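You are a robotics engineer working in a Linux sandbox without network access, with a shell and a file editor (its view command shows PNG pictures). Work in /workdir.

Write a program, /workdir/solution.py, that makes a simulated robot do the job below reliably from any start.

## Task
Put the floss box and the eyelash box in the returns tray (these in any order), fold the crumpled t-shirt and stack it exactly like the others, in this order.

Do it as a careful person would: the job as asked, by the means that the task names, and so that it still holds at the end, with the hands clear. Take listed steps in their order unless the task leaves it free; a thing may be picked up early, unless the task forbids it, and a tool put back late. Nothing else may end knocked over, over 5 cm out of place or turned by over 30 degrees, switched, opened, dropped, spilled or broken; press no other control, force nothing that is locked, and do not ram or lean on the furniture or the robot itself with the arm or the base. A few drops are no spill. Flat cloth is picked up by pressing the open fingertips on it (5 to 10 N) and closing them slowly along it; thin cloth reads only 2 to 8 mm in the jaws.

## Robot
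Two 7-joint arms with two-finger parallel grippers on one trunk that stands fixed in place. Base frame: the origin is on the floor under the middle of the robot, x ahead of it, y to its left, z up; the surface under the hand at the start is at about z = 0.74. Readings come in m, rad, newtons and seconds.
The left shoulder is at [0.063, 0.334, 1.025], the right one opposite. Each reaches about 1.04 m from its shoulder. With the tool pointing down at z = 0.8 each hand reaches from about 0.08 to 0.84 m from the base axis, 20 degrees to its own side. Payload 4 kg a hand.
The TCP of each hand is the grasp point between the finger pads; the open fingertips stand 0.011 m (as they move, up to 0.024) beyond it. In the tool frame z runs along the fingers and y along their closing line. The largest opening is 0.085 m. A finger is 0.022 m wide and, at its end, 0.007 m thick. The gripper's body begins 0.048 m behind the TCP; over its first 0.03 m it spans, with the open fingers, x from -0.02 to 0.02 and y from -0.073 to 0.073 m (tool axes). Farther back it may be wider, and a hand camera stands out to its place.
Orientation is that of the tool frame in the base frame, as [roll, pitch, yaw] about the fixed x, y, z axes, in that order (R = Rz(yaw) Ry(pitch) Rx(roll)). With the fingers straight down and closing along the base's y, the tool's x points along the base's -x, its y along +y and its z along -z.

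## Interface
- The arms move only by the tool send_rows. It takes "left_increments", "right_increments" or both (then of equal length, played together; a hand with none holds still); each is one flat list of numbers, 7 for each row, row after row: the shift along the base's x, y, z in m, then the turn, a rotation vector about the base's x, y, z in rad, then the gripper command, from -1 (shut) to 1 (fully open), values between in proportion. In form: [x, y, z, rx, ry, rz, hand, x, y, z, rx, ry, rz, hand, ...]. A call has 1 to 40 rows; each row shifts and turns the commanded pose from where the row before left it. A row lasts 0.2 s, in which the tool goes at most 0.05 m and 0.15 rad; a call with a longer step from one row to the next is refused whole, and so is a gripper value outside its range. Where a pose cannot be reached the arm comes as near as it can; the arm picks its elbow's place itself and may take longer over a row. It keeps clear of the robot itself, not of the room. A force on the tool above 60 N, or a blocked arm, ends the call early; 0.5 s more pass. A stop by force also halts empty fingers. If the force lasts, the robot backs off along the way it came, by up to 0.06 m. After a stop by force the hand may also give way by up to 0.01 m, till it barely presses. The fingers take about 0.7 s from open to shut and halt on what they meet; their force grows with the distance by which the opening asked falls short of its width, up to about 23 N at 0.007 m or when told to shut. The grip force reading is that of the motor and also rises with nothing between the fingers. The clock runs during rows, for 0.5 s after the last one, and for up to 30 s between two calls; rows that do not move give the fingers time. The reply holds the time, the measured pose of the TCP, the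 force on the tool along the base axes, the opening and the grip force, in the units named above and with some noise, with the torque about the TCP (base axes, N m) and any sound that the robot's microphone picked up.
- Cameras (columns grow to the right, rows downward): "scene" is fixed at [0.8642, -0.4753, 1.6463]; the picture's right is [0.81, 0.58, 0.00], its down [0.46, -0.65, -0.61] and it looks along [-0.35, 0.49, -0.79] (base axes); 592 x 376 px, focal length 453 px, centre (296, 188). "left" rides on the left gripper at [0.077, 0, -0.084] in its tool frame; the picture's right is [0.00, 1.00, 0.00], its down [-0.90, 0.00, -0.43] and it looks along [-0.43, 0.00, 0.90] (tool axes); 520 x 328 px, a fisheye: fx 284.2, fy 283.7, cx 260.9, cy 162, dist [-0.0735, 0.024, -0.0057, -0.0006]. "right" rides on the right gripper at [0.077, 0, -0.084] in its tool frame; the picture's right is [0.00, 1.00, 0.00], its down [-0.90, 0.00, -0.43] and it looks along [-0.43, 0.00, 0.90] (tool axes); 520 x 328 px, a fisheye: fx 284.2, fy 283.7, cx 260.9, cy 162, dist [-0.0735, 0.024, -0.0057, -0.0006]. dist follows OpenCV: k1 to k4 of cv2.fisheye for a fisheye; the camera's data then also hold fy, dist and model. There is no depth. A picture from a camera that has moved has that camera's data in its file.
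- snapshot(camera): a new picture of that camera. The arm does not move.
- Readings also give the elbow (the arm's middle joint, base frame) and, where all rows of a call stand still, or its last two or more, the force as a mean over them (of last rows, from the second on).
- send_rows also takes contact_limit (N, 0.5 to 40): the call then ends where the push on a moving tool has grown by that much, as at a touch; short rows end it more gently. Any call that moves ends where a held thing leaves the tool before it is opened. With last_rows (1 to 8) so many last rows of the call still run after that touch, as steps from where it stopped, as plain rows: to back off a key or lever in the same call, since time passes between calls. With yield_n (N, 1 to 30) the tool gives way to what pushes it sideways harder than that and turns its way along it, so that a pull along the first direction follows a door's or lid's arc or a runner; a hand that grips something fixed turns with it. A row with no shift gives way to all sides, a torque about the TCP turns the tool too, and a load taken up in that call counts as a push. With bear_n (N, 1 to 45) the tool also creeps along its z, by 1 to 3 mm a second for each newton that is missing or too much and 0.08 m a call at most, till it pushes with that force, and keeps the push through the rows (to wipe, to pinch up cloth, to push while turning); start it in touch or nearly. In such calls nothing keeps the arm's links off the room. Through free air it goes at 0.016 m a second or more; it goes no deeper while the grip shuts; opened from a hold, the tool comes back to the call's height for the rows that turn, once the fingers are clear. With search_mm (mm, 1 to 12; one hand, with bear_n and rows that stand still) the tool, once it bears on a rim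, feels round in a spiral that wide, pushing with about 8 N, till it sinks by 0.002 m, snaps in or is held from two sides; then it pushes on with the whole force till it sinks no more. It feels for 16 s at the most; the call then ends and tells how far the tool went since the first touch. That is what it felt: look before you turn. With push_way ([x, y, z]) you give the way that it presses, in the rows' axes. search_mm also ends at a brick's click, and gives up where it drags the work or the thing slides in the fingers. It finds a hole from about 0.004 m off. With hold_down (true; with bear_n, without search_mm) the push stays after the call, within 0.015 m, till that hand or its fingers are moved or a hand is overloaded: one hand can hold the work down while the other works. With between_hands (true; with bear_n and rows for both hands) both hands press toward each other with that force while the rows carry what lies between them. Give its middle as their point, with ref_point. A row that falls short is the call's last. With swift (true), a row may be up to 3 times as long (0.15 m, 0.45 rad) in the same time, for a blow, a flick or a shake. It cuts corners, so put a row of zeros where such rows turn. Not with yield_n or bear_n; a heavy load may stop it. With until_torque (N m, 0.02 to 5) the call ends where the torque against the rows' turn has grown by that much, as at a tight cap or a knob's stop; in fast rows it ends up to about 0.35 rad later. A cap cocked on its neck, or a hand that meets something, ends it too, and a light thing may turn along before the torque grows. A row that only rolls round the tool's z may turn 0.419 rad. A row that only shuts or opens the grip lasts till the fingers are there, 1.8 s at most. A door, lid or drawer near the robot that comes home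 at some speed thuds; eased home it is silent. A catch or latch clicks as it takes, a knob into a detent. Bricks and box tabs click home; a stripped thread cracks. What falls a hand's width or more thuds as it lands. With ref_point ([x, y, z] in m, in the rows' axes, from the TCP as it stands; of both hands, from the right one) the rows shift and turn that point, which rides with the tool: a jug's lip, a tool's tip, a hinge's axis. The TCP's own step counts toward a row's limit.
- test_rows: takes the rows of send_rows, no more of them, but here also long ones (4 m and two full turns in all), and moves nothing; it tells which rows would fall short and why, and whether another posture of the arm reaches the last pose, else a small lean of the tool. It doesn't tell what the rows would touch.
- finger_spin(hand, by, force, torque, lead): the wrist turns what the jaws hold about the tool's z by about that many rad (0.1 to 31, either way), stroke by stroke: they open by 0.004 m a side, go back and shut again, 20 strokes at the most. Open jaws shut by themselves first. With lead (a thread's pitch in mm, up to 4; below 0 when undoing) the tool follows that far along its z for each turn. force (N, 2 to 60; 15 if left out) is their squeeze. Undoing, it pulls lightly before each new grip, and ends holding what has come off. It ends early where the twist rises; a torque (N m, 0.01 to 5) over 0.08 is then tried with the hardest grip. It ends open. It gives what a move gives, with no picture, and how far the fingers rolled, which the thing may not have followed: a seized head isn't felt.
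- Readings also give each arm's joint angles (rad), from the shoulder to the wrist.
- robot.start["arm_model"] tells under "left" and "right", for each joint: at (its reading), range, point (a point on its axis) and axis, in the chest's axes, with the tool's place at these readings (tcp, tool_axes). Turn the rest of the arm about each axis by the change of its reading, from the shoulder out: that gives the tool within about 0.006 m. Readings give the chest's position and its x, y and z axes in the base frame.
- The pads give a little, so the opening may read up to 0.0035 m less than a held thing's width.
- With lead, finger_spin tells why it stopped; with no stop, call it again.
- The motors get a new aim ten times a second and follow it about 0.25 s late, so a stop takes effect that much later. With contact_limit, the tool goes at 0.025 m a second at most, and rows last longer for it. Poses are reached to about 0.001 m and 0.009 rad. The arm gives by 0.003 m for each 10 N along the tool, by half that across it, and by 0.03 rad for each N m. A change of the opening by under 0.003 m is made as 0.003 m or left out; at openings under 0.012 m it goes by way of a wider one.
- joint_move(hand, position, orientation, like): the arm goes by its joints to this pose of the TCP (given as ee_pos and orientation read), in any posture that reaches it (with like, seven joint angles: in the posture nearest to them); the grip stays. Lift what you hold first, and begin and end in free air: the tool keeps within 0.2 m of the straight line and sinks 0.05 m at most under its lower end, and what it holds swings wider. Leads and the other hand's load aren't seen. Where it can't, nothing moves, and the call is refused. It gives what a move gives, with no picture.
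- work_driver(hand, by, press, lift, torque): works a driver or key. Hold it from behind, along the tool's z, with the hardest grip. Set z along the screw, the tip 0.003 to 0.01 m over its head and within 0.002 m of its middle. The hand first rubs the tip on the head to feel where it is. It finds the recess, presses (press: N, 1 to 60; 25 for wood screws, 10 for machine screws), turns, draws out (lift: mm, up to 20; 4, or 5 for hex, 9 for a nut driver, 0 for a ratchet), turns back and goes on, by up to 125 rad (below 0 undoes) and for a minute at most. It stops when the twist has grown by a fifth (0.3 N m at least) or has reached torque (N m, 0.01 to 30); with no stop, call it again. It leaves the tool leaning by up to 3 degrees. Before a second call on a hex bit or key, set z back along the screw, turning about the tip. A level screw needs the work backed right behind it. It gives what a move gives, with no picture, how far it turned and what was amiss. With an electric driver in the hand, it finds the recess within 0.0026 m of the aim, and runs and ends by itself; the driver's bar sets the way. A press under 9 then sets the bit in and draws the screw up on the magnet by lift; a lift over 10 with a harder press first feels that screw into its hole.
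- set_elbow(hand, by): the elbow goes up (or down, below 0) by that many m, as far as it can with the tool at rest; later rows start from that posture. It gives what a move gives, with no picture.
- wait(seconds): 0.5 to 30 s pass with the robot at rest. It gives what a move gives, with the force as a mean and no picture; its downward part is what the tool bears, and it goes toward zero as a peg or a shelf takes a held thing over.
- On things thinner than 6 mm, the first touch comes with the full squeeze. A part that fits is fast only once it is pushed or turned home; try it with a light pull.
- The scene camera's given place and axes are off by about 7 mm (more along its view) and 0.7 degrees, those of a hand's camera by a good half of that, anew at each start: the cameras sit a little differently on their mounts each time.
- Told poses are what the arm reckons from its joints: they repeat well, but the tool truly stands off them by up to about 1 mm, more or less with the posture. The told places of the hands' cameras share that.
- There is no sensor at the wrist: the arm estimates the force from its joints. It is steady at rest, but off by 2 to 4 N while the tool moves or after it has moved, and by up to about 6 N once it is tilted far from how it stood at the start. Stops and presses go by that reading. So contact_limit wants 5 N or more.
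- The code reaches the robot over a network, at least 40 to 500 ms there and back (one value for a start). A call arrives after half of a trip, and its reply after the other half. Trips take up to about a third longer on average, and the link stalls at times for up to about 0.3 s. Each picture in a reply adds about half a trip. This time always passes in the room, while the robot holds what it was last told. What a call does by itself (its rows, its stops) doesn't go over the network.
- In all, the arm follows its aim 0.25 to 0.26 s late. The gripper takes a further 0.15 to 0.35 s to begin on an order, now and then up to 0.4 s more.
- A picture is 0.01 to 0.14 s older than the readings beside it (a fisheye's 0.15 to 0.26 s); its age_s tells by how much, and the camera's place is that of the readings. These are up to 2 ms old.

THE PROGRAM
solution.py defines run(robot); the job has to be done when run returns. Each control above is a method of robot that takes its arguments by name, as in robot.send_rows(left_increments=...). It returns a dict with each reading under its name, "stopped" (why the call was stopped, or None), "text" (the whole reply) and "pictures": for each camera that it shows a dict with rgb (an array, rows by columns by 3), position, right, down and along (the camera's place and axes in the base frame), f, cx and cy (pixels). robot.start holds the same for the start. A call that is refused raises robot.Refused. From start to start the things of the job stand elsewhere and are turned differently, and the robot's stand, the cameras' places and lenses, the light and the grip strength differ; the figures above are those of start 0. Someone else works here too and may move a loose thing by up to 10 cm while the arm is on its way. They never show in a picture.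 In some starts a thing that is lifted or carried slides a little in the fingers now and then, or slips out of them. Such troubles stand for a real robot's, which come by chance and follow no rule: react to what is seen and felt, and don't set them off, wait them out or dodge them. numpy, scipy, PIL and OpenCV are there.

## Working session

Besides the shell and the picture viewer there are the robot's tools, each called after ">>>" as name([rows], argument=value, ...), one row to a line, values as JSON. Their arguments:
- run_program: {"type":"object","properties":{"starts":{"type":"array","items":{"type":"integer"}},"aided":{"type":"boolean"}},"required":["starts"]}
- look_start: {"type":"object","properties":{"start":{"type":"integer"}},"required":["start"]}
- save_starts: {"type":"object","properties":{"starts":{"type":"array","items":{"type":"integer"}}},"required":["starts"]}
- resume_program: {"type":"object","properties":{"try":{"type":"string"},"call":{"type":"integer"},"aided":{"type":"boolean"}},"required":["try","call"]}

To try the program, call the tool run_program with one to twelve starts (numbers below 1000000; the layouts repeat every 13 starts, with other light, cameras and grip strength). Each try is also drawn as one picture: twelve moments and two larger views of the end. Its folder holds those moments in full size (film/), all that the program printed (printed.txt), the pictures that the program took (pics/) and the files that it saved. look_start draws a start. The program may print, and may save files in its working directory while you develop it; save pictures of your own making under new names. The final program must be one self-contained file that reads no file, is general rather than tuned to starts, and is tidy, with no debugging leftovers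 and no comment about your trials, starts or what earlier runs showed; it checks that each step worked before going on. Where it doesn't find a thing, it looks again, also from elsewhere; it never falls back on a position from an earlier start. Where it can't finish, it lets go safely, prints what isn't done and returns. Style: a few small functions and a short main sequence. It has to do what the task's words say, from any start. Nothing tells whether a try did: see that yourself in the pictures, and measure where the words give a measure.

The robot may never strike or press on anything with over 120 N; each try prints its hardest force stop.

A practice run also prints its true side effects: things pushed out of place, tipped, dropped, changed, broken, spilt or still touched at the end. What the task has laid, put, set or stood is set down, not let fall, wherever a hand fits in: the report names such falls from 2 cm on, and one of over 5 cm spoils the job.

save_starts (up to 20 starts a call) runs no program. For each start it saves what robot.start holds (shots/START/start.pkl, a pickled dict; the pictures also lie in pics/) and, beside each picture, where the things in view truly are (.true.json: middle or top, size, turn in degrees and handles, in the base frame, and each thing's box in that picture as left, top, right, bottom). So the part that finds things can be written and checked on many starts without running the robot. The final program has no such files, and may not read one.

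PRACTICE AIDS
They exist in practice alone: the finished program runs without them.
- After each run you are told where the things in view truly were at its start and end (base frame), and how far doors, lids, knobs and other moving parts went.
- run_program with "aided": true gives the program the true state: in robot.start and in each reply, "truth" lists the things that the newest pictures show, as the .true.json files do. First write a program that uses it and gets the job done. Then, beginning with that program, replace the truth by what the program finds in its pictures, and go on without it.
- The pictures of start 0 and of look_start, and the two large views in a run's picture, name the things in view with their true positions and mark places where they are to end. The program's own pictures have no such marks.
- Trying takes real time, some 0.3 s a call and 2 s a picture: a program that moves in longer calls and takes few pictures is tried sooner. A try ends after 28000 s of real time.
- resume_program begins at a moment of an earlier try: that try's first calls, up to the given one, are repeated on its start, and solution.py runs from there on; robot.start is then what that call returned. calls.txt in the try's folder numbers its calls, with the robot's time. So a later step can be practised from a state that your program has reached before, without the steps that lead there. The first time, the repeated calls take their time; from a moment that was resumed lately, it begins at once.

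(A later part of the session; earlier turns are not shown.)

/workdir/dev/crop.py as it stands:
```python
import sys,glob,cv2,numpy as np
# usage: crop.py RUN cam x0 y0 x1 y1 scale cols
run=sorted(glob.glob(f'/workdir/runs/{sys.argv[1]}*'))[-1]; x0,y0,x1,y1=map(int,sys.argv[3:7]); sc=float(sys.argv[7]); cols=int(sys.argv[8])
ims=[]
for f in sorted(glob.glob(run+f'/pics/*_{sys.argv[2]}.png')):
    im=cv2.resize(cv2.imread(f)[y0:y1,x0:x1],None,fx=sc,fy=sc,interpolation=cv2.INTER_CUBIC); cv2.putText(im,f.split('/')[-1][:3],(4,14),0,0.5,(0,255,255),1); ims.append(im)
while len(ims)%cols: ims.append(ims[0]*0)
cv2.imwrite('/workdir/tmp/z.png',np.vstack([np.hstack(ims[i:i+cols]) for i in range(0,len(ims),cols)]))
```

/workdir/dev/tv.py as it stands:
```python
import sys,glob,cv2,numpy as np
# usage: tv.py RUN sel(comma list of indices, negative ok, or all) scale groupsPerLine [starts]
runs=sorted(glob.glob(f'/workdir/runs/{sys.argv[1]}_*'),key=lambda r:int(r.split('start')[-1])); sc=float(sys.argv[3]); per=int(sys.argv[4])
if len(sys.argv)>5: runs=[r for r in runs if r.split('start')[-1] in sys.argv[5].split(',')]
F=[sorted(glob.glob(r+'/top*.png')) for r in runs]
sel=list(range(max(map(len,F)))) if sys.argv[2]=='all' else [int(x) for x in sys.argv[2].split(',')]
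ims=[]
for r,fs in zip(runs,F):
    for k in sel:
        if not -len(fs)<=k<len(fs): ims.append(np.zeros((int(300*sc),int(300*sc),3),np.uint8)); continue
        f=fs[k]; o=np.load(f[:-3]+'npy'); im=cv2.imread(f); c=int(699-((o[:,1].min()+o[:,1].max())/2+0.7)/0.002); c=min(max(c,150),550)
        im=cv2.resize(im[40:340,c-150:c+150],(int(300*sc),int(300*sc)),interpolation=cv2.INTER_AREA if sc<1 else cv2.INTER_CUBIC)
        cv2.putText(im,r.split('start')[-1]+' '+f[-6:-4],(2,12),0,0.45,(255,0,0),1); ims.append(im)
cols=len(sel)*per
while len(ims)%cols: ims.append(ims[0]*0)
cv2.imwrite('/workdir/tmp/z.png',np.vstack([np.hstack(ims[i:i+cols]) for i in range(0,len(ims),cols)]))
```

```bash
cd /workdir; cat dev/prog.py
```

```text
"""Put two boxes in the returns tray, then fold the crumpled t-shirt and stack it on the pile.

The shirt is spread face down, its sides are folded in and its hem is folded up to the
shoulders; it is then turned over onto the pile. Lengths are in m and angles in degrees.
"""
from collections import namedtuple
from itertools import combinations

import cv2
import numpy as np
from scipy.spatial.transform import Rotation

SIDE = {"left": 1, "right": -1}
OTHER = {"left": "right", "right": "left"}
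TABLE = 0.74
OPEN = 0.085
UP = np.array([0.0, 0.0, 1.0])

RES = 0.002
ORIGIN = np.array([0.40, -0.70])
GRID = ORIGIN + RES * np.stack(np.mgrid[:360, :700], -1)

# Half the outline of the spread shirt: along it from the hem, and across from its middle.
HALF_SHIRT = np.array([(0, 0.16), (-0.26, 0.16), (-0.235, 0.205), (-0.335, 0.255), (-0.40, 0.135), (-0.445, 0.055)])
HALF_WIDTH, LENGTH = HALF_SHIRT[0, 1], -HALF_SHIRT[-1, 0]

P = dict(hem_in=0.012, narrow=0.002, lift=0.18, taut=0.004, back=0.003, bulge=0.004, short=0.0, inset=0.018, across=False, wider=0, o2=0.05, swift=0, v2=0.15, way=((0.03, 0.08, 15), (0.13, 0.235, 45), (0.07, 0.16, 40), (-0.09, 0.015, 25)), com=0.01, o3=0.06, h1=0.05, h2=0.09, land=-0.005)
COLLAR = ([0, 0.025, 0.04, 0.046, 0.135], [-0.015, -0.013, -0.003, 0, -0.05])

Pose = namedtuple("Pose", "position turn opening")
Block = namedtuple("Block", "name colour size")


class Trouble(Exception):
    """A step did not work."""


def note(*words):
    pass


# ---------------------------------------------------------------- geometry

def heading(yaw):
    return np.array([np.cos(np.radians(yaw)), np.sin(np.radians(yaw))])


def bearing(vector):
    return np.degrees(np.arctan2(vector[1], vector[0]))


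def wrap(angle, period=360.0):
    return (angle + period / 2) % period - period / 2


def distance(a, b):
    return np.linalg.norm(np.subtract(a, b), axis=-1)


def share(value, low, high):
    return np.clip((value - low) / (high - low), 0, 1)


class Frame:
    """A place on the table with a heading; s runs along the heading and t to its left."""

    def __init__(self, origin, yaw, size=None):
        self.origin, self.yaw, self.size = np.array(origin[:2], float), yaw, size
        self.axes = np.array([heading(yaw), heading(yaw + 90)])

    def at(self, s, t, *z):
        return np.append(self.origin + np.array([s, t]) @ self.axes, z)

    def local(self, points):
        return (np.asarray(points)[..., :2] - self.origin) @ self.axes.T

    def gap(self, points):
        """How far points lie outside the frame's rectangle."""
        return (abs(self.local(points)) - np.array(self.size[:2]) / 2).max(-1)


def rectangle(points):
    """The smallest rectangle round the points, heading along its long side, away from the robot."""
    centre, size, angle = cv2.minAreaRect((points * 1000).astype(np.float32))
    yaw = angle if size[0] >= size[1] else angle + 90
    return Frame(np.array(centre) / 1000, wrap(yaw, 180), np.sort(size)[::-1] / 1000 + RES)


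def area(outline):
    return cv2.contourArea(outline.astype(np.float32))


def turned(turn, axis, angle):
    return Rotation.from_rotvec(np.radians(angle) * np.asarray(axis)) * turn


def between(first, second, part):
    return Rotation.from_rotvec(part * (second * first.inv()).as_rotvec()) * first


def tool(yaw, lean=0.0, toward=None):
    """Fingers down with the camera toward yaw, then leant so that they point toward a heading."""
    upright = Rotation.from_euler("xz", [180, yaw], degrees=True)
    return turned(upright, [*heading((yaw if toward is None else toward) - 90), 0], lean)


def tips_at(point, turn, opening=0.0):
    """The pose that has the fingertips round a point, with their lowest corner at its height."""
    axes = turn.as_matrix()
    beyond = np.sqrt(0.057 ** 2 - (opening / 2 - 0.0055) ** 2) - 0.0325
    rise = 0.011 * abs(axes[2, 0]) + (opening / 2 + 0.007) * abs(axes[2, 1])
    return Pose(np.asarray(point) - beyond * axes[:, 2] + rise * UP, turn, opening)


def shifted(pose, by):
    return pose._replace(position=pose.position + by)


def in_reach(hand, pose):
    wrist = pose.position - 0.31 * pose.turn.as_matrix()[:, 2]
    return distance(wrist, [0.063, SIDE[hand] * 0.334, 1.025]) < 0.712


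# ---------------------------------------------------------------- arms

class Arms:
    """Moves the hands through poses; a step is a dict from hand to Pose."""

    def __init__(self, robot):
        self.robot, self.state = robot, dict(robot.start)
        self.opening = {hand: OPEN for hand in SIDE}

    def pose(self, hand):
        turn = Rotation.from_euler("xyz", self.state[hand + "_orientation"])
        return Pose(np.array(self.state[hand + "_ee_pos"]), turn, self.opening[hand])

    def width(self, hand):
        return self.state[hand + "_grip_width"]

    def rows(self, steps, speed):
        now = {hand: self.pose(hand) for step in steps for hand in step}
        rows = {hand: [] for hand in now}
        for step in steps:
            goal = {**now, **step}
            shifts = {hand: goal[hand].position - now[hand].position for hand in now}
            turns = {hand: (goal[hand].turn * now[hand].turn.inv()).as_rotvec() for hand in now}
            count = 1 + int(max(max(np.linalg.norm(shifts[hand]) / (0.2 * speed), np.linalg.norm(turns[hand]) / 0.145) for hand in now))
            for hand in now:
                for opening in np.linspace(now[hand].opening, goal[hand].opening, count + 1)[1:]:
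                    rows[hand].append([*shifts[hand] / count, *turns[hand] / count, np.clip(2 * opening / OPEN - 1, -1, 1)])
            now = goal
        return {hand + "_increments": np.array(rows[hand]) for hand in now}, now

    def send(self, rows, **options):
        reply = self.robot.send_rows(**{key: np.ravel(part).tolist() for key, part in rows.items()}, **options)
        self.state.update(reply)
        return reply["stopped"]

    def go(self, *steps, speed=0.24, **options):
        """Goes through the steps; returns whether a contact limit ended the move."""
        rows, goal = self.rows(steps, speed)
        self.opening.update({hand: pose.opening for hand, pose in goal.items()})
        for first in range(0, max(map(len, rows.values())), 40):
            stopped = self.send({key: part[first:first + 40] for key, part in rows.items()}, **options)
            if stopped and "contact_limit" in options:
                return True
            if stopped:
                raise Trouble(f"a move was stopped: {stopped}")
        if any(distance(self.pose(hand).position, pose.position) > 0.015 for hand, pose in goal.items()):
            note("short", {hand: (pose.position.round(3), self.pose(hand).position.round(3), self.state[hand + "_ft_force"], self.state[hand + "_joint angles"]) for hand, pose in goal.items()})
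            raise Trouble("a hand did not reach its place")
        return False

    def can_go(self, *steps):
        rows = self.rows(steps, 0.24)[0]
        reply = self.robot.test_rows(**{key: part[:40].ravel().tolist() for key, part in rows.items()})
        note("test", {k: v for k, v in reply.items() if not k.startswith(("left_", "right_"))})
        return True

    def grip(self, hands, opening):
        self.opening.update({hand: opening for hand in hands})
        self.send({hand + "_increments": [0] * 6 + [2 * opening / OPEN - 1] for hand in hands})

    def shift(self, hands, by, **options):
        return self.go({hand: shifted(self.pose(hand), by) for hand in hands}, **options)

    def unfold(self):
        """Brings both arms into the posture that reaches over the table."""
        for hand in SIDE:
            pose = resting(hand)
            self.state.update(self.robot.joint_move(
                hand=hand, position=pose.position.tolist(), orientation=pose.turn.as_euler("xyz").tolist(),
                like=[0, 0.6, 0, 1.3, 0, 1.2, 0]))


def looking(spot, height=1.1):
    """The pose that has a hand's camera look straight down on a spot."""
    return Pose(np.array([spot[0] - 0.034, spot[1], height]), tool(0, 25), OPEN)


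def resting(hand):
    return looking([0.654, SIDE[hand] * 0.33])


# ---------------------------------------------------------------- seeing

class View:
    """A picture that can be laid flat on any level plane."""

    def __init__(self, picture, mount=np.zeros(3)):
        self.picture = picture
        self.axes = np.array([picture[key] for key in ("right", "down", "along")], float)
        self.position = np.array(picture["position"]) + mount @ self.axes
        self.colours = cv2.GaussianBlur(picture["rgb"].astype(np.float32), (0, 0), 0.6)
        if picture.get("model") == "fisheye":
            v, u = np.indices(self.colours.shape[:2])
            u, v = abs(u - picture["cx"]), v - picture["cy"]
            fingers = (u > 82) & (v > np.maximum(36, 0.9 * u - 105))
            self.colours[fingers | (np.hypot(u, v) > 270)] = np.nan
        seen = self.flat(TABLE)[GRID[..., 0] > 0.52]
        seen = seen[np.isfinite(seen[:, 0])]
        green = seen @ [-1, 2, -1]
        table = np.median(seen[green >= np.percentile(green, 70)], 0)
        self.dazzled = table.min() > 245
        self.colours = np.dstack([self.colours / table, share(self.colours[..., 1], 250, 240)]).astype(np.float32)

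    def flat(self, z):
        """Over GRID at height z: red, green and blue as shares of the table's, and 1 where not burnt out."""
        rays = (np.dstack([GRID, np.full(GRID.shape[:2], z)]) - self.position) @ self.axes.T
        off = np.hypot(rays[..., 0], rays[..., 1]) + 1e-9
        angle = np.minimum(np.arctan2(off, rays[..., 2]), 1.4)
        lens = self.picture
        fisheye = lens.get("model") == "fisheye"
        radius = angle * np.polyval([*lens["dist"][::-1], 1], angle ** 2) if fisheye else np.tan(angle)
        pixels = rays[..., :2] * (lens["f"] * radius / off)[..., None] + [lens["cx"], lens["cy"]]
        return cv2.remap(self.colours, pixels.astype(np.float32), None, cv2.INTER_LINEAR, borderValue=(np.nan,) * 4)


def mount_error(pictures):
    """How far a hand's camera sits off its told place, from where it sees the open fingertips."""
    light = np.max([cv2.GaussianBlur(p["rgb"].max(2).astype(np.float32), (0, 0), 0.8) for p in pictures], 0)
    marks = []
    for window in (light[185:262, 135:205], light[185:262, 315:385][:, ::-1]):
        dark = window < np.percentile(window, [3, 70]) @ [0.7, 0.3]
        marks += [np.argmax(dark.sum(1) > 2), 70 - np.argmax(dark.sum(0)[::-1] > 2)]
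    left_top, left_in, right_top, right_in = marks
    error = np.array([right_in - left_in + 1, 50 - left_top - right_top, 64 - left_in - right_in]) * [0.00027, 0.0003, 0.0005]
    return error if abs(error).max() < 0.011 and abs(left_top - right_top) < 6 else np.zeros(3)


class Eyes:
    """Takes views with the hands' cameras."""

    def __init__(self, arms):
        self.arms = arms
        taken = {hand: [arms.robot.start["pictures"][hand]] for hand in SIDE}
        for x, y in ((0.654, 0.33), (0.77, 0.33), (0.72, 0.14)):
            self.aim({hand: (x, side * y) for hand, side in SIDE.items()})
            for hand in SIDE:
                taken[hand].append(self.picture(hand))
        self.mount = {hand: mount_error(taken[hand]) for hand in SIDE}
        views = {hand: [View(picture, self.mount[hand]) for picture in taken[hand]] for hand in SIDE}
        self.good = [hand for hand in SIDE if not all(view.dazzled for view in views[hand][1:])] or list(SIDE)
        self.first = [view for hand in self.good for view in views[hand]]

    def aim(self, spots, height=1.1):
        step = {hand: looking(spot, height) for hand, spot in spots.items()}
        self.arms.go(step, step)

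    def picture(self, hand):
        return self.arms.robot.snapshot(camera=hand)["pictures"][hand]

    def view(self, hand):
        return View(self.picture(hand), self.mount[hand])

    def from_above(self, spot, height=1.1):
        """One view from over a spot, or from as near to it as a working camera gets."""
        hand = max(self.good, key=lambda hand: SIDE[hand] * spot[1])
        x, y = spot
        if SIDE[hand] * y < 0:
            x, y = min(x, 0.68), np.clip(y, -0.18, 0.18)
        away = SIDE[OTHER[hand]] * max(0.33, 0.3 - SIDE[hand] * y)
        self.aim({hand: (np.clip(x, 0.56, 0.8), y), OTHER[hand]: (0.654, away)}, height)
        return self.view(hand)

    def from_both_sides(self, x, y):
        if len(self.good) < 2:
            return [self.from_above((x, y + side * 0.12)) for side in SIDE.values()]
        self.aim({hand: (x, y + side * 0.14) for hand, side in SIDE.items()})
        return [self.view(hand) for hand in SIDE]


def pinkness(c):
    return c[..., 3] * ((c[..., 0] + c[..., 2]) / 2 - c[..., 1]) / np.sqrt(c[..., :3].mean(-1) + 0.05)


def cloth(c):
    """About 1 on the shirts and 0 on the table."""
    pink = pinkness(c)
    return pink / np.percentile(np.append(pink[pink > 0.17], 0.3), 60)


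def teal(c):
    return share((c[..., 1] - c[..., 0]) / (c[..., 1] + 0.1), 0.05, 0.2)


def orange(c):
    return share((np.minimum(c[..., 0] - 0.1, c[..., 1]) - c[..., 2]) / (c[..., 1] + 0.1), 0.05, 0.22)


def grey(c):
    return share(pinkness(c), 0.03, 0.08) * share(pinkness(c), 0.22, 0.17) * share(c[..., 1], 1.05, 0.95)


def glare(c):
    """A glossy lid that the light has turned white."""
    tint = np.hypot(c[..., 0] - c[..., 1], c[..., 2] - c[..., 1]) / (c[..., 1] + 0.1)
    return share(tint, 0.05, 0.11) * share(c[..., 1], 0.95, 1.05) * share(pinkness(c), 0.25, 0.2)


FLOSS = Block("floss box", teal, (0.08, 0.045, 0.024))
EYELASH = Block("eyelash box", orange, (0.085, 0.05, 0.02))
TRAY = Block("returns tray", grey, (0.19, 0.13, 0.04))


def fit_block(view, block, near=None):
    """How well the block's outline fits at its best place in a view (up to 1), and that place."""
    def evidence(z):
        c = view.flat(z)
        return block.colour(c) if near is None or block is TRAY else np.maximum(block.colour(c), glare(c))

    seen = np.nan_to_num(np.minimum(evidence(TABLE + 0.004), evidence(TABLE + block.size[2])), nan=0.5)
    if near is not None:
        seen[distance(GRID, near) > 0.12 + block.size[0] / 2] = 0
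    half = int(0.7 * block.size[0] / RES) + 5
    cells = RES * np.stack(np.mgrid[-half:half + 1, -half:half + 1], -1)

    def fit_at(yaw):
        gap = Frame((0, 0), yaw, block.size).gap(cells)
        inside = share(gap, RES / 2, -RES / 2) * (gap > -0.016)
        outside = share(gap, -RES / 2, RES / 2) * (gap < 0.008)
        fit = cv2.filter2D(seen.astype(np.float32), -1, inside / inside.sum() - outside / outside.sum())
        return fit.max(), yaw, np.unravel_index(fit.argmax(), fit.shape)

    rough = max(map(fit_at, range(0, 180, 10)))[1]
    fit, yaw, cell = max(map(fit_at, range(rough - 6, rough + 7)))
    note("fit", block.name, round(fit, 2), GRID[cell].round(3), wrap(yaw, 180))
    return fit, Frame(GRID[cell], wrap(yaw, 180), block.size)
< truncated lines 350-455 >
...grasp = box_grasp(place, box, lean)._replace(opening=OPEN)
        hover = {hand: shifted(grasp, 0.08 * UP), OTHER[hand]: resting(OTHER[hand])}
        if not in_reach(hand, hover[hand]):
            return None
        arms.go({hand: shifted(grasp, 0.18 * UP), OTHER[hand]: resting(OTHER[hand])}, hover, hover)
        if hand not in eyes.good:
            break
        fit, now = fit_block(eyes.view(hand), box, place.origin)
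        if fit < 0.4:
            return None
        still = distance(now.origin, place.origin) < 0.015 and abs(wrap(now.yaw - place.yaw, 180)) < 10
        place = now
        if still:
            break
    else:
        return None
    grasp = box_grasp(place, box, lean)._replace(opening=box.size[1] + 0.026)
    arms.go({hand: shifted(grasp, 0.03 * UP)})
    if not arms.go({hand: grasp}, contact_limit=10):
        arms.grip([hand], 0)
        if abs(arms.width(hand) - box.size[1]) < 0.006:
            return hand
    arms.grip([hand], OPEN)
    arms.shift([hand], 0.1 * UP)


def set_box(arms, hand, box, place, floor):
    """Carries the held box low over the table and sets it down on a floor."""
    lean = np.degrees(np.arccos(-arms.pose(hand).turn.as_matrix()[2, 2].clip(-1, 1)))
    down = tips_at([*place.origin, floor + 0.003], tool(place.yaw, lean), box.size[1])._replace(opening=0)
    arms.go({hand: shifted(arms.pose(hand), 0.053 * UP)}, {hand: shifted(down, (TABLE + 0.053 - floor) * UP)})
    arms.go({hand: down}, contact_limit=10)
    if arms.pose(hand).position[2] > down.position[2] + 0.015:
        raise Trouble(f"something is in the way under the {box.name}")
    arms.grip([hand], box.size[1] + 0.01)
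    arms.shift([hand], 0.15 * UP)


def hand_over_place(table):
    """A free place near the edge that both hands reach."""
    shirt = max(outlines((merged(table.eyes.first, cloth, TABLE) > 0.55) & (table.pile.gap(GRID) > 0.05)), key=area)
    spots = [np.array([table.edge + x, y]) for x in (0.065, 0.09) for y in np.arange(-0.3, -0.1, 0.01)]
    room = lambda spot: min(distance(shirt, spot).min(), table.room(spot), 0.075) + 0.05 * spot[1]
    return Frame(max((spot for spot in spots if cv2.pointPolygonTest(shirt.astype(np.float32), tuple(spot), False) < 0), key=room), -55)


def return_box(arms, table, box, along, yaw):
    """Puts a box in the tray, so far along it and so turned."""
    place = first_sight(table.eyes, box)
    for _ in range(8):
        if table.tray.gap(place.origin) < -0.02:
            return
        try:
            hand = pick_box(arms, table.eyes, box, place)
            if hand == "left":
                place = Frame(table.tray.at(along, 0), table.tray.yaw + yaw)
                set_box(arms, hand, box, place, TABLE + 0.004)
            elif hand:
                place = hand_over_place(table)
                set_box(arms, hand, box, place, TABLE)
        except Trouble as trouble:
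            note("trouble", trouble)
            let_go(arms)
        place = find_block(table.eyes, box, place.origin)
    raise Trouble(f"the {box.name} did not get into the tray")


def let_go(arms):
    """Lowers whatever the hands hold onto what lies below, opens them and lifts them clear."""
    for hand in SIDE:
        pose = arms.pose(hand)
        if pose.opening == 0 and arms.width(hand) > 0.0008:
            arms.shift([hand], min(0, TABLE + 0.03 - pose.position[2]) * UP, contact_limit=8)
        arms.grip([hand], min(OPEN, arms.width(hand) + 0.025))
        arms.shift([hand], max(0, 0.95 - arms.pose(hand).position[2]) * UP)


# ---------------------------------------------------------------- the shirt

def pinch(arms, grasps, opening, z=TABLE - 0.0005):
    """Presses the open fingertips on the cloth and shuts them; grasps go from hand to (spot, turn)."""
    down = {hand: tips_at([*spot, z], turn, opening) for hand, (spot, turn) in grasps.items()}
    arms.go({hand: shifted(pose, 0.06 * UP) for hand, pose in down.items()})
    arms.go(down, down, speed=0.1)
    arms.grip(grasps, 0)
    check_hold(arms, grasps)


def check_hold(arms, hands):
    note("snap")
    note("hold", {hand: (arms.width(hand), arms.state[hand + "_ft_force"], arms.state[hand + "_finger_force"]) for hand in hands})
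    if min(arms.width(hand) for hand in hands) < 0.0008:
        raise Trouble("the cloth is not in the fingers")


def release(arms, hands, opening, away=(0, 0)):
    arms.grip(hands, opening)
    arms.shift(hands, [*away, 0.07])


def abreast(table, x, z, half_span, lean):
    """Both hands side by side over the lane, clear of whatever stands under them."""
    spots = {hand: np.array([x, table.middle + side * half_span]) for hand, side in SIDE.items()}
    return {hand: tips_at([*spot, max(z, table.height(spot) + 0.006)], tool(0, lean)) for hand, spot in spots.items()}


def hang_by_tips(arms, table, outline):
    """Lifts a crumpled shirt by its two nearest tips, lets it down past the table's edge and draws it onto the table."""
    hull = cv2.convexHull(outline.astype(np.float32))[:, 0].astype(float)
    tips = max(combinations(hull, 3), key=lambda three: distance(three, np.roll(three, 1, 0)).sum())
    tips = sorted(sorted(tips, key=lambda tip: tip[0])[:2], key=lambda tip: -tip[1])
    ahead = bearing(tips[0] - tips[1]) - 98
    grasps = {}
    for hand, tip in zip(SIDE, tips):
        inward = bearing(outline[distance(outline, tip) < 0.05].mean(0) - tip)
        grasps[hand] = (tip + 0.012 * heading(inward), tool(ahead + np.clip(wrap(inward - ahead), -55, 55)))
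    note("tips", tips, ahead, {hand: (g[0].round(3), g[1].as_euler("xyz", True).round()) for hand, g in grasps.items()})
    pinch(arms, grasps, 0.06, TABLE)
    half_span, edge = min(distance(*tips) / 2, 0.17), table.edge
    arms.go(abreast(table, edge + 0.15, 0.93, half_span, 0), abreast(table, edge + 0.1, 1.13, half_span, 20), speed=0.2)
    arms.go(abreast(table, edge + 0.1, 1.13, 0.22, 20), contact_limit=8)
    check_hold(arms, SIDE)
    half_span = distance(*(arms.pose(hand).position for hand in SIDE)) / 2
    way = ((-0.05, 1.13, 20), (-0.05, 0.98, 20), (0.14, 0.84, 25), (0.32, 0.83, 35), (0.345, 0.75, 35))
    arms.go(*(abreast(table, edge + x, z, half_span, lean) for x, z, lean in way), speed=0.2)
    release(arms, SIDE, 0.035)


def end_of(outline, yaw):
    """The frame at the middle of the shirt's end, heading into it, with its width as size; and its left and right corner."""
    corners = [outline[np.argmin(outline @ heading(yaw - side * 40))] for side in SIDE.values()]
    rough = Frame(np.mean(corners, 0), bearing(corners[0] - corners[1]) - 90)
    body = rectangle(outline[rough.local(outline)[:, 0] < 0.16])
    end = Frame(body.origin, rough.yaw + wrap(body.yaw - rough.yaw, 90))
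    s, t = end.local(outline).T
    sides = [np.median(t[(abs(s) < 0.06) & (side * t > 0)]) for side in SIDE.values()]
    return Frame(end.at(np.median(s[(s < 0) & (abs(t) < 0.06)]), np.mean(sides)), end.yaw, sides[0] - sides[1]), corners


def hem_shows(outline, yaw):
    hem, corners = end_of(outline, yaw)
    note("hem", yaw, hem.origin.round(3), round(hem.yaw, 1), round(hem.size, 3), round(hem.local(outline)[:, 0].max(), 3), round(area(outline), 4))
    return all(distance(corner, hem.at(0, side * HALF_WIDTH)) < 0.03 for corner, side in zip(corners, SIDE.values()))


def hang_by_hem(arms, table, outline):
    """Lifts the shirt by its hem and lays it down again collar first, toward the robot."""
    hem = end_of(outline, 0)[0]
    half_span = hem.size / 2 - P["hem_in"]
    pinch(arms, {hand: (hem.at(0.013, side * half_span), tool(hem.yaw, 25)) for hand, side in SIDE.items()}, 0.035)
    half_span, x = half_span - P["narrow"], table.hem
    arms.go(*(abreast(table, x + out, z, half_span, lean) for out, z, lean in ((0.17, 0.96, 35), (0.3, 1.22, 60), (0.46, 1.22, 80))), speed=0.2)
    check_hold(arms, SIDE)
    way = ((0.465, 1.19, 80), (0.43, 1.14, 72), (0.2, 0.9, 45), (0.06, 0.77, 28), (0.013, 0.747, 25))
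    arms.go(*(abreast(table, x + out, z, half_span, lean) for out, z, lean in way), speed=0.2)
    release(arms, SIDE, 0.03)


def spread_shirt(arms, table):
    """Gets the shirt's body to lie flat and face up with its hem at the robot; returns its outline."""
    for _ in range(3):
        outline = table.shirt()
        if not hem_shows(outline, 0):
            hang_by_tips(arms, table, outline)
        elif np.ptp(outline[:, 0]) < LENGTH - 0.035:
            hang_by_hem(arms, table, outline)
        else:
            return outline
    raise Trouble("the shirt does not lie flat")


def collar_of(outline, hem):
    """The middle of the line through the collar's two points."""
    s, t = hem.local(outline).T
    across = np.arange(-0.076, 0.077, 0.004)
    shape = np.interp(abs(across), *COLLAR)

    def misfit(middle):
        top = np.array([np.max(s[abs(t - middle - by) < 0.003], initial=0) for by in across]) - shape
        line = np.polyfit(across, top, 1)
        return np.std(top - np.polyval(line, across)), line[1], middle

    best = min(map(misfit, np.arange(-0.08, 0.08, 0.002)))
    note("collar", np.round(best, 4), np.round([np.max(s[abs(t - best[2] - by) < 0.003], initial=0) for by in np.arange(-0.1, 0.101, 0.01)], 3))
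    return hem.at(*best[1:])


def fold_side(arms, table, hem, collar, side, lines):
    """Pinches both ends of a fold line, lifts it till the side hangs free, and lays the side under the body."""
    shirt = Frame(hem, bearing(collar - hem))
    far = "left" if collar[1] > 0 else "right"
    length = distance(hem, collar)
    holds = {far: (length - 0.04, 1, lines[1], tool(shirt.yaw - SIDE[far] * 10, 48)),
             OTHER[far]: (0.014, -1, lines[0], tool(shirt.yaw + SIDE[far] * 5, 25))}

    def at(inward, z, taut):
        return {hand: tips_at(shirt.at(s + end * taut, side * (t - inward), TABLE + z), turn) for hand, (s, end, t, turn) in holds.items()}

    arms.go({hand: pose._replace(opening=0.035) for hand, pose in at(0, 0.17, 0).items()})
    pinch(arms, {hand: (shirt.at(s, side * t), turn) for hand, (s, _, t, turn) in holds.items()}, 0.035)
    lift, taut = P["lift"], P["taut"]
    arms.go(at(lift - 0.025, lift, taut), speed=0.15)
    check_hold(arms, SIDE)
    arms.go(at(0.065, 0.07, taut), at(P["back"], 0.008, taut), speed=0.12)
    release(arms, SIDE, 0.025)
    arms.go({far: Pose(shirt.at(0.27, SIDE[far] * 0.2, 0.98), arms.pose(far).turn, 0.025)})


def edge_of(outline, shirt, side, s):
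    """How far the cloth reaches to one side at that place along the shirt."""
    local = shirt.local(outline)
    return np.max(side * local[abs(local[:, 0] - s) < 0.004, 1], initial=0)


def fold_sides(arms, table, outline):
    line = table.pile.size[1] / 2 - P["bulge"]
    hem = end_of(outline, 0)[0]
    fold_side(arms, table, hem.origin, collar_of(outline, hem), -1, (line, line))
    outline = table.shirt()
    hem = end_of(outline, 0)[0]
    collar = collar_of(outline, hem)
    middle = hem.at(0, hem.size / 2 - HALF_WIDTH)
    shirt = Frame(middle, bearing(collar - middle))
    edges = [edge_of(outline, shirt, -1, s) for s in (0.03, 0.1, 0.17, 0.24, 0.31, 0.38)]
    note("first side", shirt.origin.round(3), round(shirt.yaw, 1), np.round(edges, 3))
    fold_side(arms, table, middle, collar, 1, (line, line))
    outline = table.shirt(TABLE + 0.01)
    strip = rectangle(outline)
    note("strip", strip.origin.round(3), round(strip.yaw, 1), strip.size.round(3), [np.round([edge_of(outline, strip, side, d) for d in np.linspace(-0.19, 0.16, 6)], 3) for side in (1, -1)])
    collar_of(outline, Frame(strip.at(-strip.size[0] / 2, 0), strip.yaw))
    return strip


def fold_in_half(arms, table, strip):
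    """Pinches both sides of the strip at its middle, lifts it and lays the lower half under the chest."""
    s, half_span = strip.size[0] / 2 - table.pile.size[0] + P["short"], strip.size[1] / 2 - P["inset"]
    if P["across"]:
        turns = {hand: tool(strip.yaw - side * 14, 20) for hand, side in SIDE.items()}
    else:
        turns = {hand: tool(strip.yaw - side * 90, 22) for hand, side in SIDE.items()}

    def at(ahead, z, lean, wider=P["wider"]):
        return {hand: tips_at(strip.at(s + ahead, side * (half_span + wider), TABLE + z), turned(turns[hand], [*-strip.axes[1], 0], lean)) for hand, side in SIDE.items()}

    pinch(arms, {hand: (strip.at(s, side * half_span), turns[hand]) for hand, side in SIDE.items()}, P["o2"])
    way = P["way"]
    if P["swift"]:
        arms.go(*(at(*point) for point in way), speed=P["swift"], swift=True)
    else:
        arms.go(*(at(*point) for point in way), speed=P["v2"])
    check_hold(arms, SIDE)
    release(arms, SIDE, 0.03)
    return find_packet(table, strip.yaw)


def find_packet(table, yaw):
    outline = table.shirt(TABLE + 0.02)
    packet = rectangle(outline)
    packet = Frame(packet.origin, yaw + wrap(packet.yaw - yaw, 90))
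    packet.size = np.ptp(packet.local(outline), axis=0) + RES
    note("packet", packet.origin.round(3), round(packet.yaw, 1), packet.size.round(3), round(area(outline) / np.prod(packet.size), 3),
         [round(edge_of(outline, packet, 1, s) + edge_of(outline, packet, -1, s), 3) for s in (-0.08, -0.04, 0, 0.04, 0.07)])
    return packet


def stack(arms, table, packet):
    """Takes the folded shirt by the side next to the pile and slides it up onto the pile."""
    pile = table.pile = find_pile(table.eyes, table.pile.origin)
    hand = "left" if pile.origin[1] > 0 else "right"
    side, top = SIDE[hand], TABLE + pile.size[2]
    s, t = P["com"], packet.size[1] / 2 - 0.016

    def holding(frame, t, z):
        return {hand: tips_at(frame.at(s, side * t, z), tool(frame.yaw, 42))}

    arms.go({hand: holding(packet, t, 0.92)[hand]._replace(opening=0.05), OTHER[hand]: looking((0.654, packet.origin[1] - side * 0.35))})
    pinch(arms, {hand: (packet.at(s, side * t), tool(packet.yaw, 42))}, P["o3"], TABLE - 0.001)
    arms.go(holding(packet, t - 0.01, TABLE + 0.06), holding(pile, -0.13, top + P["h1"]), speed=0.12)
    check_hold(arms, [hand])
    arms.go(holding(pile, -0.03, top + P["h2"]), speed=0.1)
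    note("snap")
    arms.go(holding(pile, t - 0.04, top + 0.045), holding(pile, t + P["land"], top + 0.008), speed=0.1)
    check_hold(arms, [hand])
    release(arms, [hand], 0.04)
    view = table.eyes.from_above(pile.origin)
    note("snap")
    outline = outlines(cloth(view.flat(top + 0.02)) > 0.55)[0]
    note("outline", [view], outline, top + 0.02)
    note("stacked", pile.local(outline).min(0).round(3), pile.local(outline).max(0).round(3))


def shirt_job(arms, table):
    stack(arms, table, fold_in_half(arms, table, fold_sides(arms, table, spread_shirt(arms, table))))


def run(robot):
    arms = Arms(robot)
    try:
        arms.unfold()
        table = Table(Eyes(arms))
        return_box(arms, table, EYELASH, -0.04, -90)
        return_box(arms, table, FLOSS, 0.039, 0)
        shirt_job(arms, table)
    except (Trouble, robot.Refused) as trouble:
        print("Not done:", trouble)
        let_go(arms)
```

View /workdir/tmp/z.png

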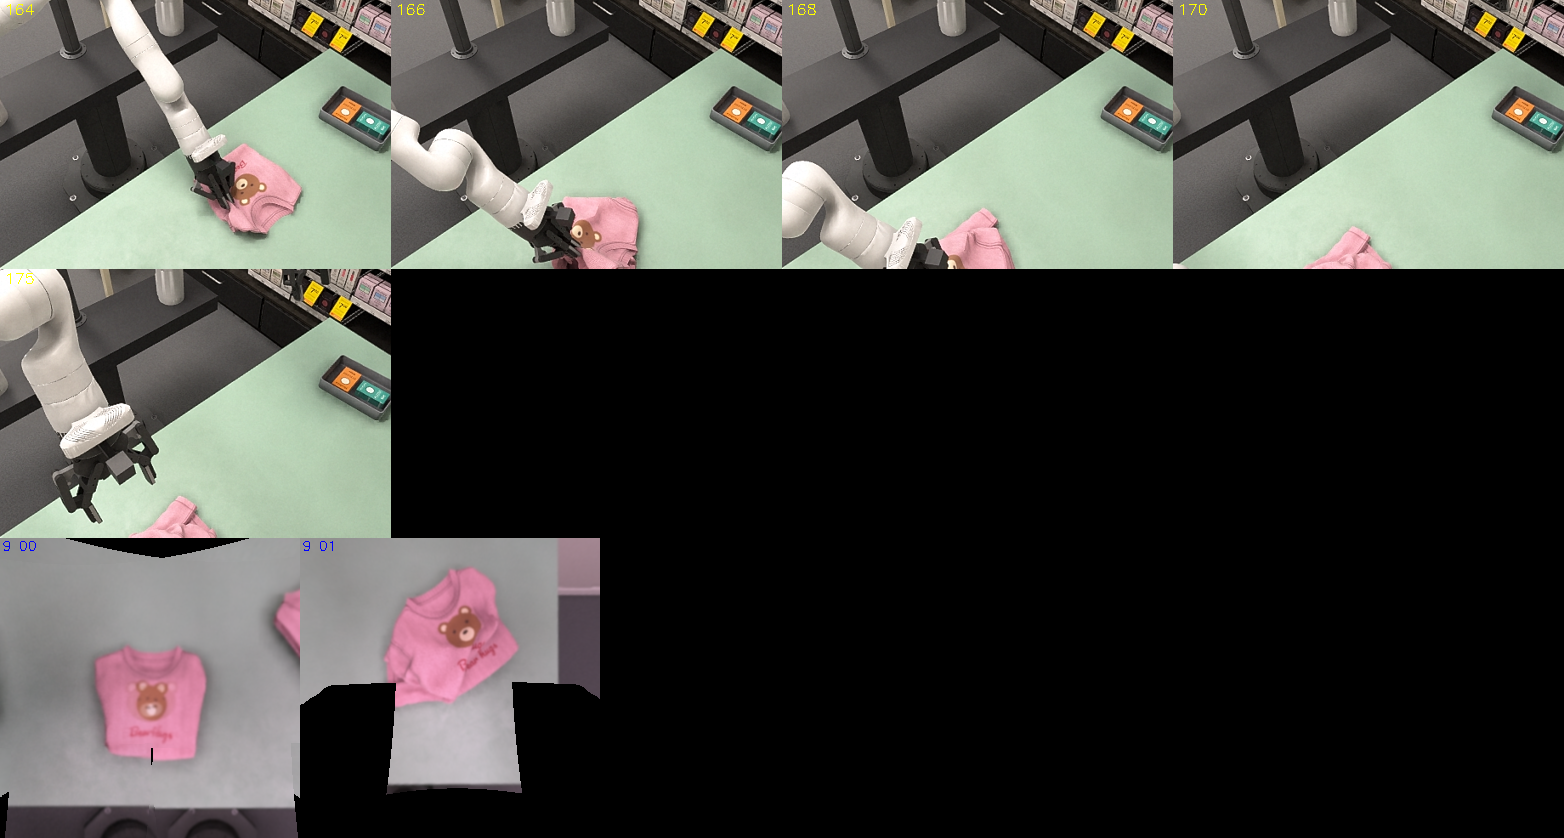

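```bash
cd /workdir; sed -n 345,460p dev/prog.py; cat dev/harness.py; cat solution.py; cat dev/show.sh
```

```text
    rough = max(map(fit_at, range(0, 180, 10)))[1]
    fit, yaw, cell = max(map(fit_at, range(rough - 6, rough + 7)))
    note("fit", block.name, round(fit, 2), GRID[cell].round(3), wrap(yaw, 180))
    return fit, Frame(GRID[cell], wrap(yaw, 180), block.size)


def find_block(eyes, block, near=None):
    """Looks for a block round the place where it was last, and then all over the table."""
    spots = [] if near is None else [(near + by, near) for by in ((-0.06, 0), (-0.1, 0.12), (-0.1, -0.12), (0.08, 0))]
    spots += [((x, y), None) for x in (0.56, 0.78) for y in (0.35, 0.1, -0.1, -0.35)]
    for spot, close in spots:
        fit, place = fit_block(eyes.from_above(spot), block, close)
        if fit > 0.55:
            return place
    raise Trouble(f"the {block.name} is not to be seen")


def first_sight(eyes, block):
    fit, place = max((fit_block(view, block) for view in eyes.first), key=lambda found: found[0])
    return place if fit > 0.55 else find_block(eyes, block)


def merged(views, score, z):
    """A score over GRID, taken mostly from the view that looks most steeply down on each place."""
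    total, weights = 0, 1e-9
    for view in views:
        value = score(view.flat(z))
        weight = np.isfinite(value) / (0.1 + distance(GRID, view.position[:2])) ** 4
        total, weights = total + weight * np.nan_to_num(value), weights + weight
    return total / weights


def outlines(mask):
    """The outlines of a mask's larger patches, as points on the table, the largest first."""
    kernel = np.ones((3, 3), np.uint8)
    mask = cv2.morphologyEx(cv2.morphologyEx(mask.astype(np.uint8), cv2.MORPH_CLOSE, kernel), cv2.MORPH_OPEN, kernel)
    found = [ORIGIN + RES * c[:, 0, ::-1] for c in cv2.findContours(mask, cv2.RETR_EXTERNAL, cv2.CHAIN_APPROX_NONE)[0]]
    return sorted((outline for outline in found if area(outline) > 0.015), key=area, reverse=True)


def table_edge(views):
    """The x of the table's near edge."""
    light = merged(views, lambda c: c[..., 1], TABLE)[:90, abs(GRID[0, :, 1]) < 0.25]
    return GRID[np.argmax(np.median(light, 1) > 0.7), 0, 0]


def find_pile(eyes, near=None):
    """The top of the pile, heading toward its collar; its size is length, width and height."""
    if near is None:
        found = outlines(merged(eyes.first, cloth, TABLE + 0.05) > 0.55)
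        near = rectangle(max(found, key=lambda o: area(o) / np.prod(rectangle(o).size))).origin if found else (0.8, -0.3)
    for by in ((0, 0), (-0.04, 0.05), (0, -0.08)):
        spot = np.add(near, by)
        beside, above = eyes.from_above(spot * (1, 0.5) - (0.04, 0)), eyes.from_above(spot)
        middle = distance(GRID, near) < 0.09
        heights = np.arange(TABLE + 0.01, TABLE + 0.14, 0.003)
        top = min(heights, key=lambda z: np.nanmean(abs(cloth(above.flat(z)) - cloth(beside.flat(z)))[middle]))
        for outline in outlines(cloth(above.flat(top - 0.004)) > 0.55):
            pile = rectangle(outline)
            if distance(pile.origin, near) < 0.13 and area(outline) > 0.85 * np.prod(pile.size):
                along = pile.local(outline)[:, 0]
                ends = [np.median(end * along[end * along > 0.35 * pile.size[0]]) for end in (1, -1)]
                note("pile", pile.origin.round(3), round(pile.yaw, 1), pile.size.round(3), round(top, 3), np.round(ends, 3))
                return Frame(pile.origin, pile.yaw + 180 * (ends[0] > ends[1]), (*pile.size, top + 0.003 - TABLE))
    raise Trouble("the pile is not to be seen")


class Table:
    """What stands on the table, and the lane between tray and pile in which the shirt is folded."""

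    def __init__(self, eyes):
        self.eyes = eyes
        self.edge = table_edge([view for view in eyes.first if view.axes[2, 2] < -0.97])
        self.tray = find_block(eyes, TRAY, first_sight(eyes, TRAY).origin)
        self.pile = find_pile(eyes)
        half = np.vstack([np.linspace(a, b, 10) for a, b in zip(HALF_SHIRT, HALF_SHIRT[1:])])
        shirt = np.vstack([half * (-1, 1), half * (-1, -1)])
        lanes = [(self.edge + 0.004, y) for y in np.arange(-0.15, 0.15, 0.005)]
        self.hem, self.middle = max(lanes, key=lambda lane: min(self.room(shirt + lane), 0.045) - 0.2 * abs(lane[1]))
        note("table", self.edge, self.hem, self.middle)

    def room(self, points):
        return min(self.tray.gap(points).min(), self.pile.gap(points).min())

    def height(self, spot):
        """The height of what stands under a hand at that spot."""
        return TABLE + max(thing.size[2] * (thing.gap(spot) < 0.055) for thing in (self.tray, self.pile))

    def shirt(self, z=TABLE + 0.006):
        """The outline of the loose shirt."""
        for x, by in ((0.69, 0), (0.62, 0.05), (0.76, -0.05)):
            self.views = self.eyes.from_both_sides(x, self.middle + by)
            found = outlines((merged(self.views, cloth, z) > 0.55) & (self.pile.gap(GRID) > 0.008))
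            if found:
                note("outline", self.views, found[0])
                return found[0]
        raise Trouble("the shirt is not to be seen")


# ---------------------------------------------------------------- the boxes

def box_grasp(place, box, lean):
    return tips_at([*place.origin, TABLE + 0.003], tool(wrap(place.yaw + 50, 180) - 50, lean), box.size[1])


def pick_box(arms, eyes, box, place):
    """Grips a box with the left hand, or with the right where only that reaches; returns the hand or None."""
    hand, lean = ("left", 20) if in_reach("left", shifted(box_grasp(place, box, 20), 0.08 * UP)) else ("right", 0)
    for _ in range(3):
        grasp = box_grasp(place, box, lean)._replace(opening=OPEN)
        hover = {hand: shifted(grasp, 0.08 * UP), OTHER[hand]: resting(OTHER[hand])}
        if not in_reach(hand, hover[hand]):
            return None
        arms.go({hand: shifted(grasp, 0.18 * UP), OTHER[hand]: resting(OTHER[hand])}, hover, hover)
        if hand not in eyes.good:
            break
"""dev wrapper: logs notes, replies and truth to log.txt, saves top views"""
import os,re,time,json,traceback,numpy as np,cv2
def start_no(): return int(re.search(r'start(\d+)',os.getcwd()).group(1))
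class Spy:
    def __init__(s,robot,prog):
        s.r=robot; s.prog=prog; s.start=robot.start; s.Refused=robot.Refused; s.clock=0; s.n=0; s.f=open('log.txt','w'); s.truth={}; s.k=0; s.t0=time.time()
        prog.note=s.note; s.snaps=getattr(prog,'SNAPS',False)
    def w(s,*a): print(f'[{s.n} {s.clock:.0f}s]',*a,file=s.f,flush=True)
    def note(s,*a):
        if not isinstance(a[0],str): a=('-',*a)
        if a[0]=='outline':
            p=s.prog; z=a[3] if len(a)>3 else 0.748
            im=np.ascontiguousarray(np.clip(np.dstack([p.merged(a[1],lambda c:c[...,k],z) for k in (2,1,0)])*160,0,255).astype(np.uint8))
            cv2.imwrite(f'top{s.k:02d}.png',im[::-1,::-1]); np.save(f'top{s.k:02d}.npy',a[2])
            t=s.truth.get('pink t-shirt')
            s.w(f'top{s.k:02d}',*([ 'own',np.round(t['own_corners'],3).tolist(),'neck',t['neck'],'open',t['lies_open'],'TOP',t['top_z']] if t else [])); s.k+=1
        elif a[0]=='snap':
            if s.snaps: s.snapshot(camera='scene'); s.w('snap',*a[1:])
        else: s.w(*[re.sub(r'np\.float\d+\(([^)]*)\)',r'\1',str(x)) for x in a])
    def __getattr__(s,name):
        def call(**kw):
            s.n+=1
            try: r=getattr(s.r,name)(**kw)
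            except s.r.Refused as e: s.w('REFUSED',name,e); raise
            s.clock=r.get('clock',s.clock)
            for t in r.get('truth',[]): s.truth[t['name']]=t
            odd=[l for l in r['text'].split('\n') if not re.match(r'((left|right)_(ee_pos|orientation|ft_force|ft_torque|grip_width|finger_force|joint angles|elbow)|clock|chest|left joints|right joints|stops so far)',l)]
            if name not in('snapshot','test_rows') and (r['stopped'] or odd): s.w('!',name,r['stopped'],odd)
            return r
        return call
def go(robot,prog,entry=None):
    spy=Spy(robot,prog); spy.w('P',getattr(prog,'P',None))
    try: (entry or prog.run)(spy)
    except Exception: spy.w(traceback.format_exc()); print('CRASH',traceback.format_exc()[-300:])
    spy.w('end real',round(time.time()-spy.t0),spy.truth.get('pink t-shirt'))
def restore(robot,prog,run,**over):
    """Arms and Table as they were in an earlier try"""
    import glob,pickle
    from lib import loadpic
    arms=prog.Arms(robot); arms.state.update(robot.wait(seconds=0.5))
    for h in prog.SIDE: w=arms.width(h); arms.opening[h]=0 if w<0.012 else min(w,0.085)
    eyes=object.__new__(prog.Eyes); eyes.arms=arms; eyes.good=list(prog.SIDE)
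    pics={h:[loadpic(f) for f in sorted(glob.glob(f'/workdir/runs/{run}/pics/*_{h}.png'))[:4]] for h in prog.SIDE}
    eyes.mount={h:prog.mount_error(pics[h]) for h in pics}; eyes.first=[prog.View(p,eyes.mount[h]) for h in pics for p in pics[h]]
    t=object.__new__(prog.Table); t.eyes=eyes; log=open(f'/workdir/runs/{run}/log.txt').read()
    num=lambda l:[float(x) for x in re.findall(r'-?\d+\.?\d*(?:e-?\d+)?',l)]
    t.edge,t.hem,t.middle=num(re.search(r'\] table (.*)',log).group(1))[:3]
    p=num(re.search(r'\] pile (.*)',log).group(1)); t.pile=prog.Frame(p[:2],p[2],(p[3],p[4],p[5]-0.737))
    p=num(re.findall(r'fit returns tray (.*)',log)[-1]); t.tray=prog.Frame(p[1:3],p[3],prog.TRAY.size)
    return arms,t
import sys; sys.path.insert(0,'/workdir/dev')
import prog, harness
from prog import *
prog.SNAPS=True
def entry(robot):
    arms,table=harness.restore(robot,prog,'015_start9'); table.hem=table.edge+0.004
    stack(arms,table,find_packet(table,0))
def run(robot):
    harness.go(robot,prog,entry)
# usage: show.sh RUN [scale]
cd /workdir; grep -v "^ \|mean force\|snap\|\] P \|end real" runs/$1_*/log.txt | cut -c1-300; python3 dev/tv.py $1 all 1 1; cp tmp/z.png tmp/a.png; python3 dev/crop.py $1 scene 60 60 520 376 ${2:-0.85} 4; python3 -c "
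import cv2,numpy as np
a=cv2.imread('tmp/a.png'); z=cv2.imread('tmp/z.png'); w=max(a.shape[1],z.shape[1]); p=lambda i:np.pad(i,((0,0),(0,w-i.shape[1]),(0,0))); cv2.imwrite('tmp/z.png',np.vstack([p(z),p(a)]))"
```

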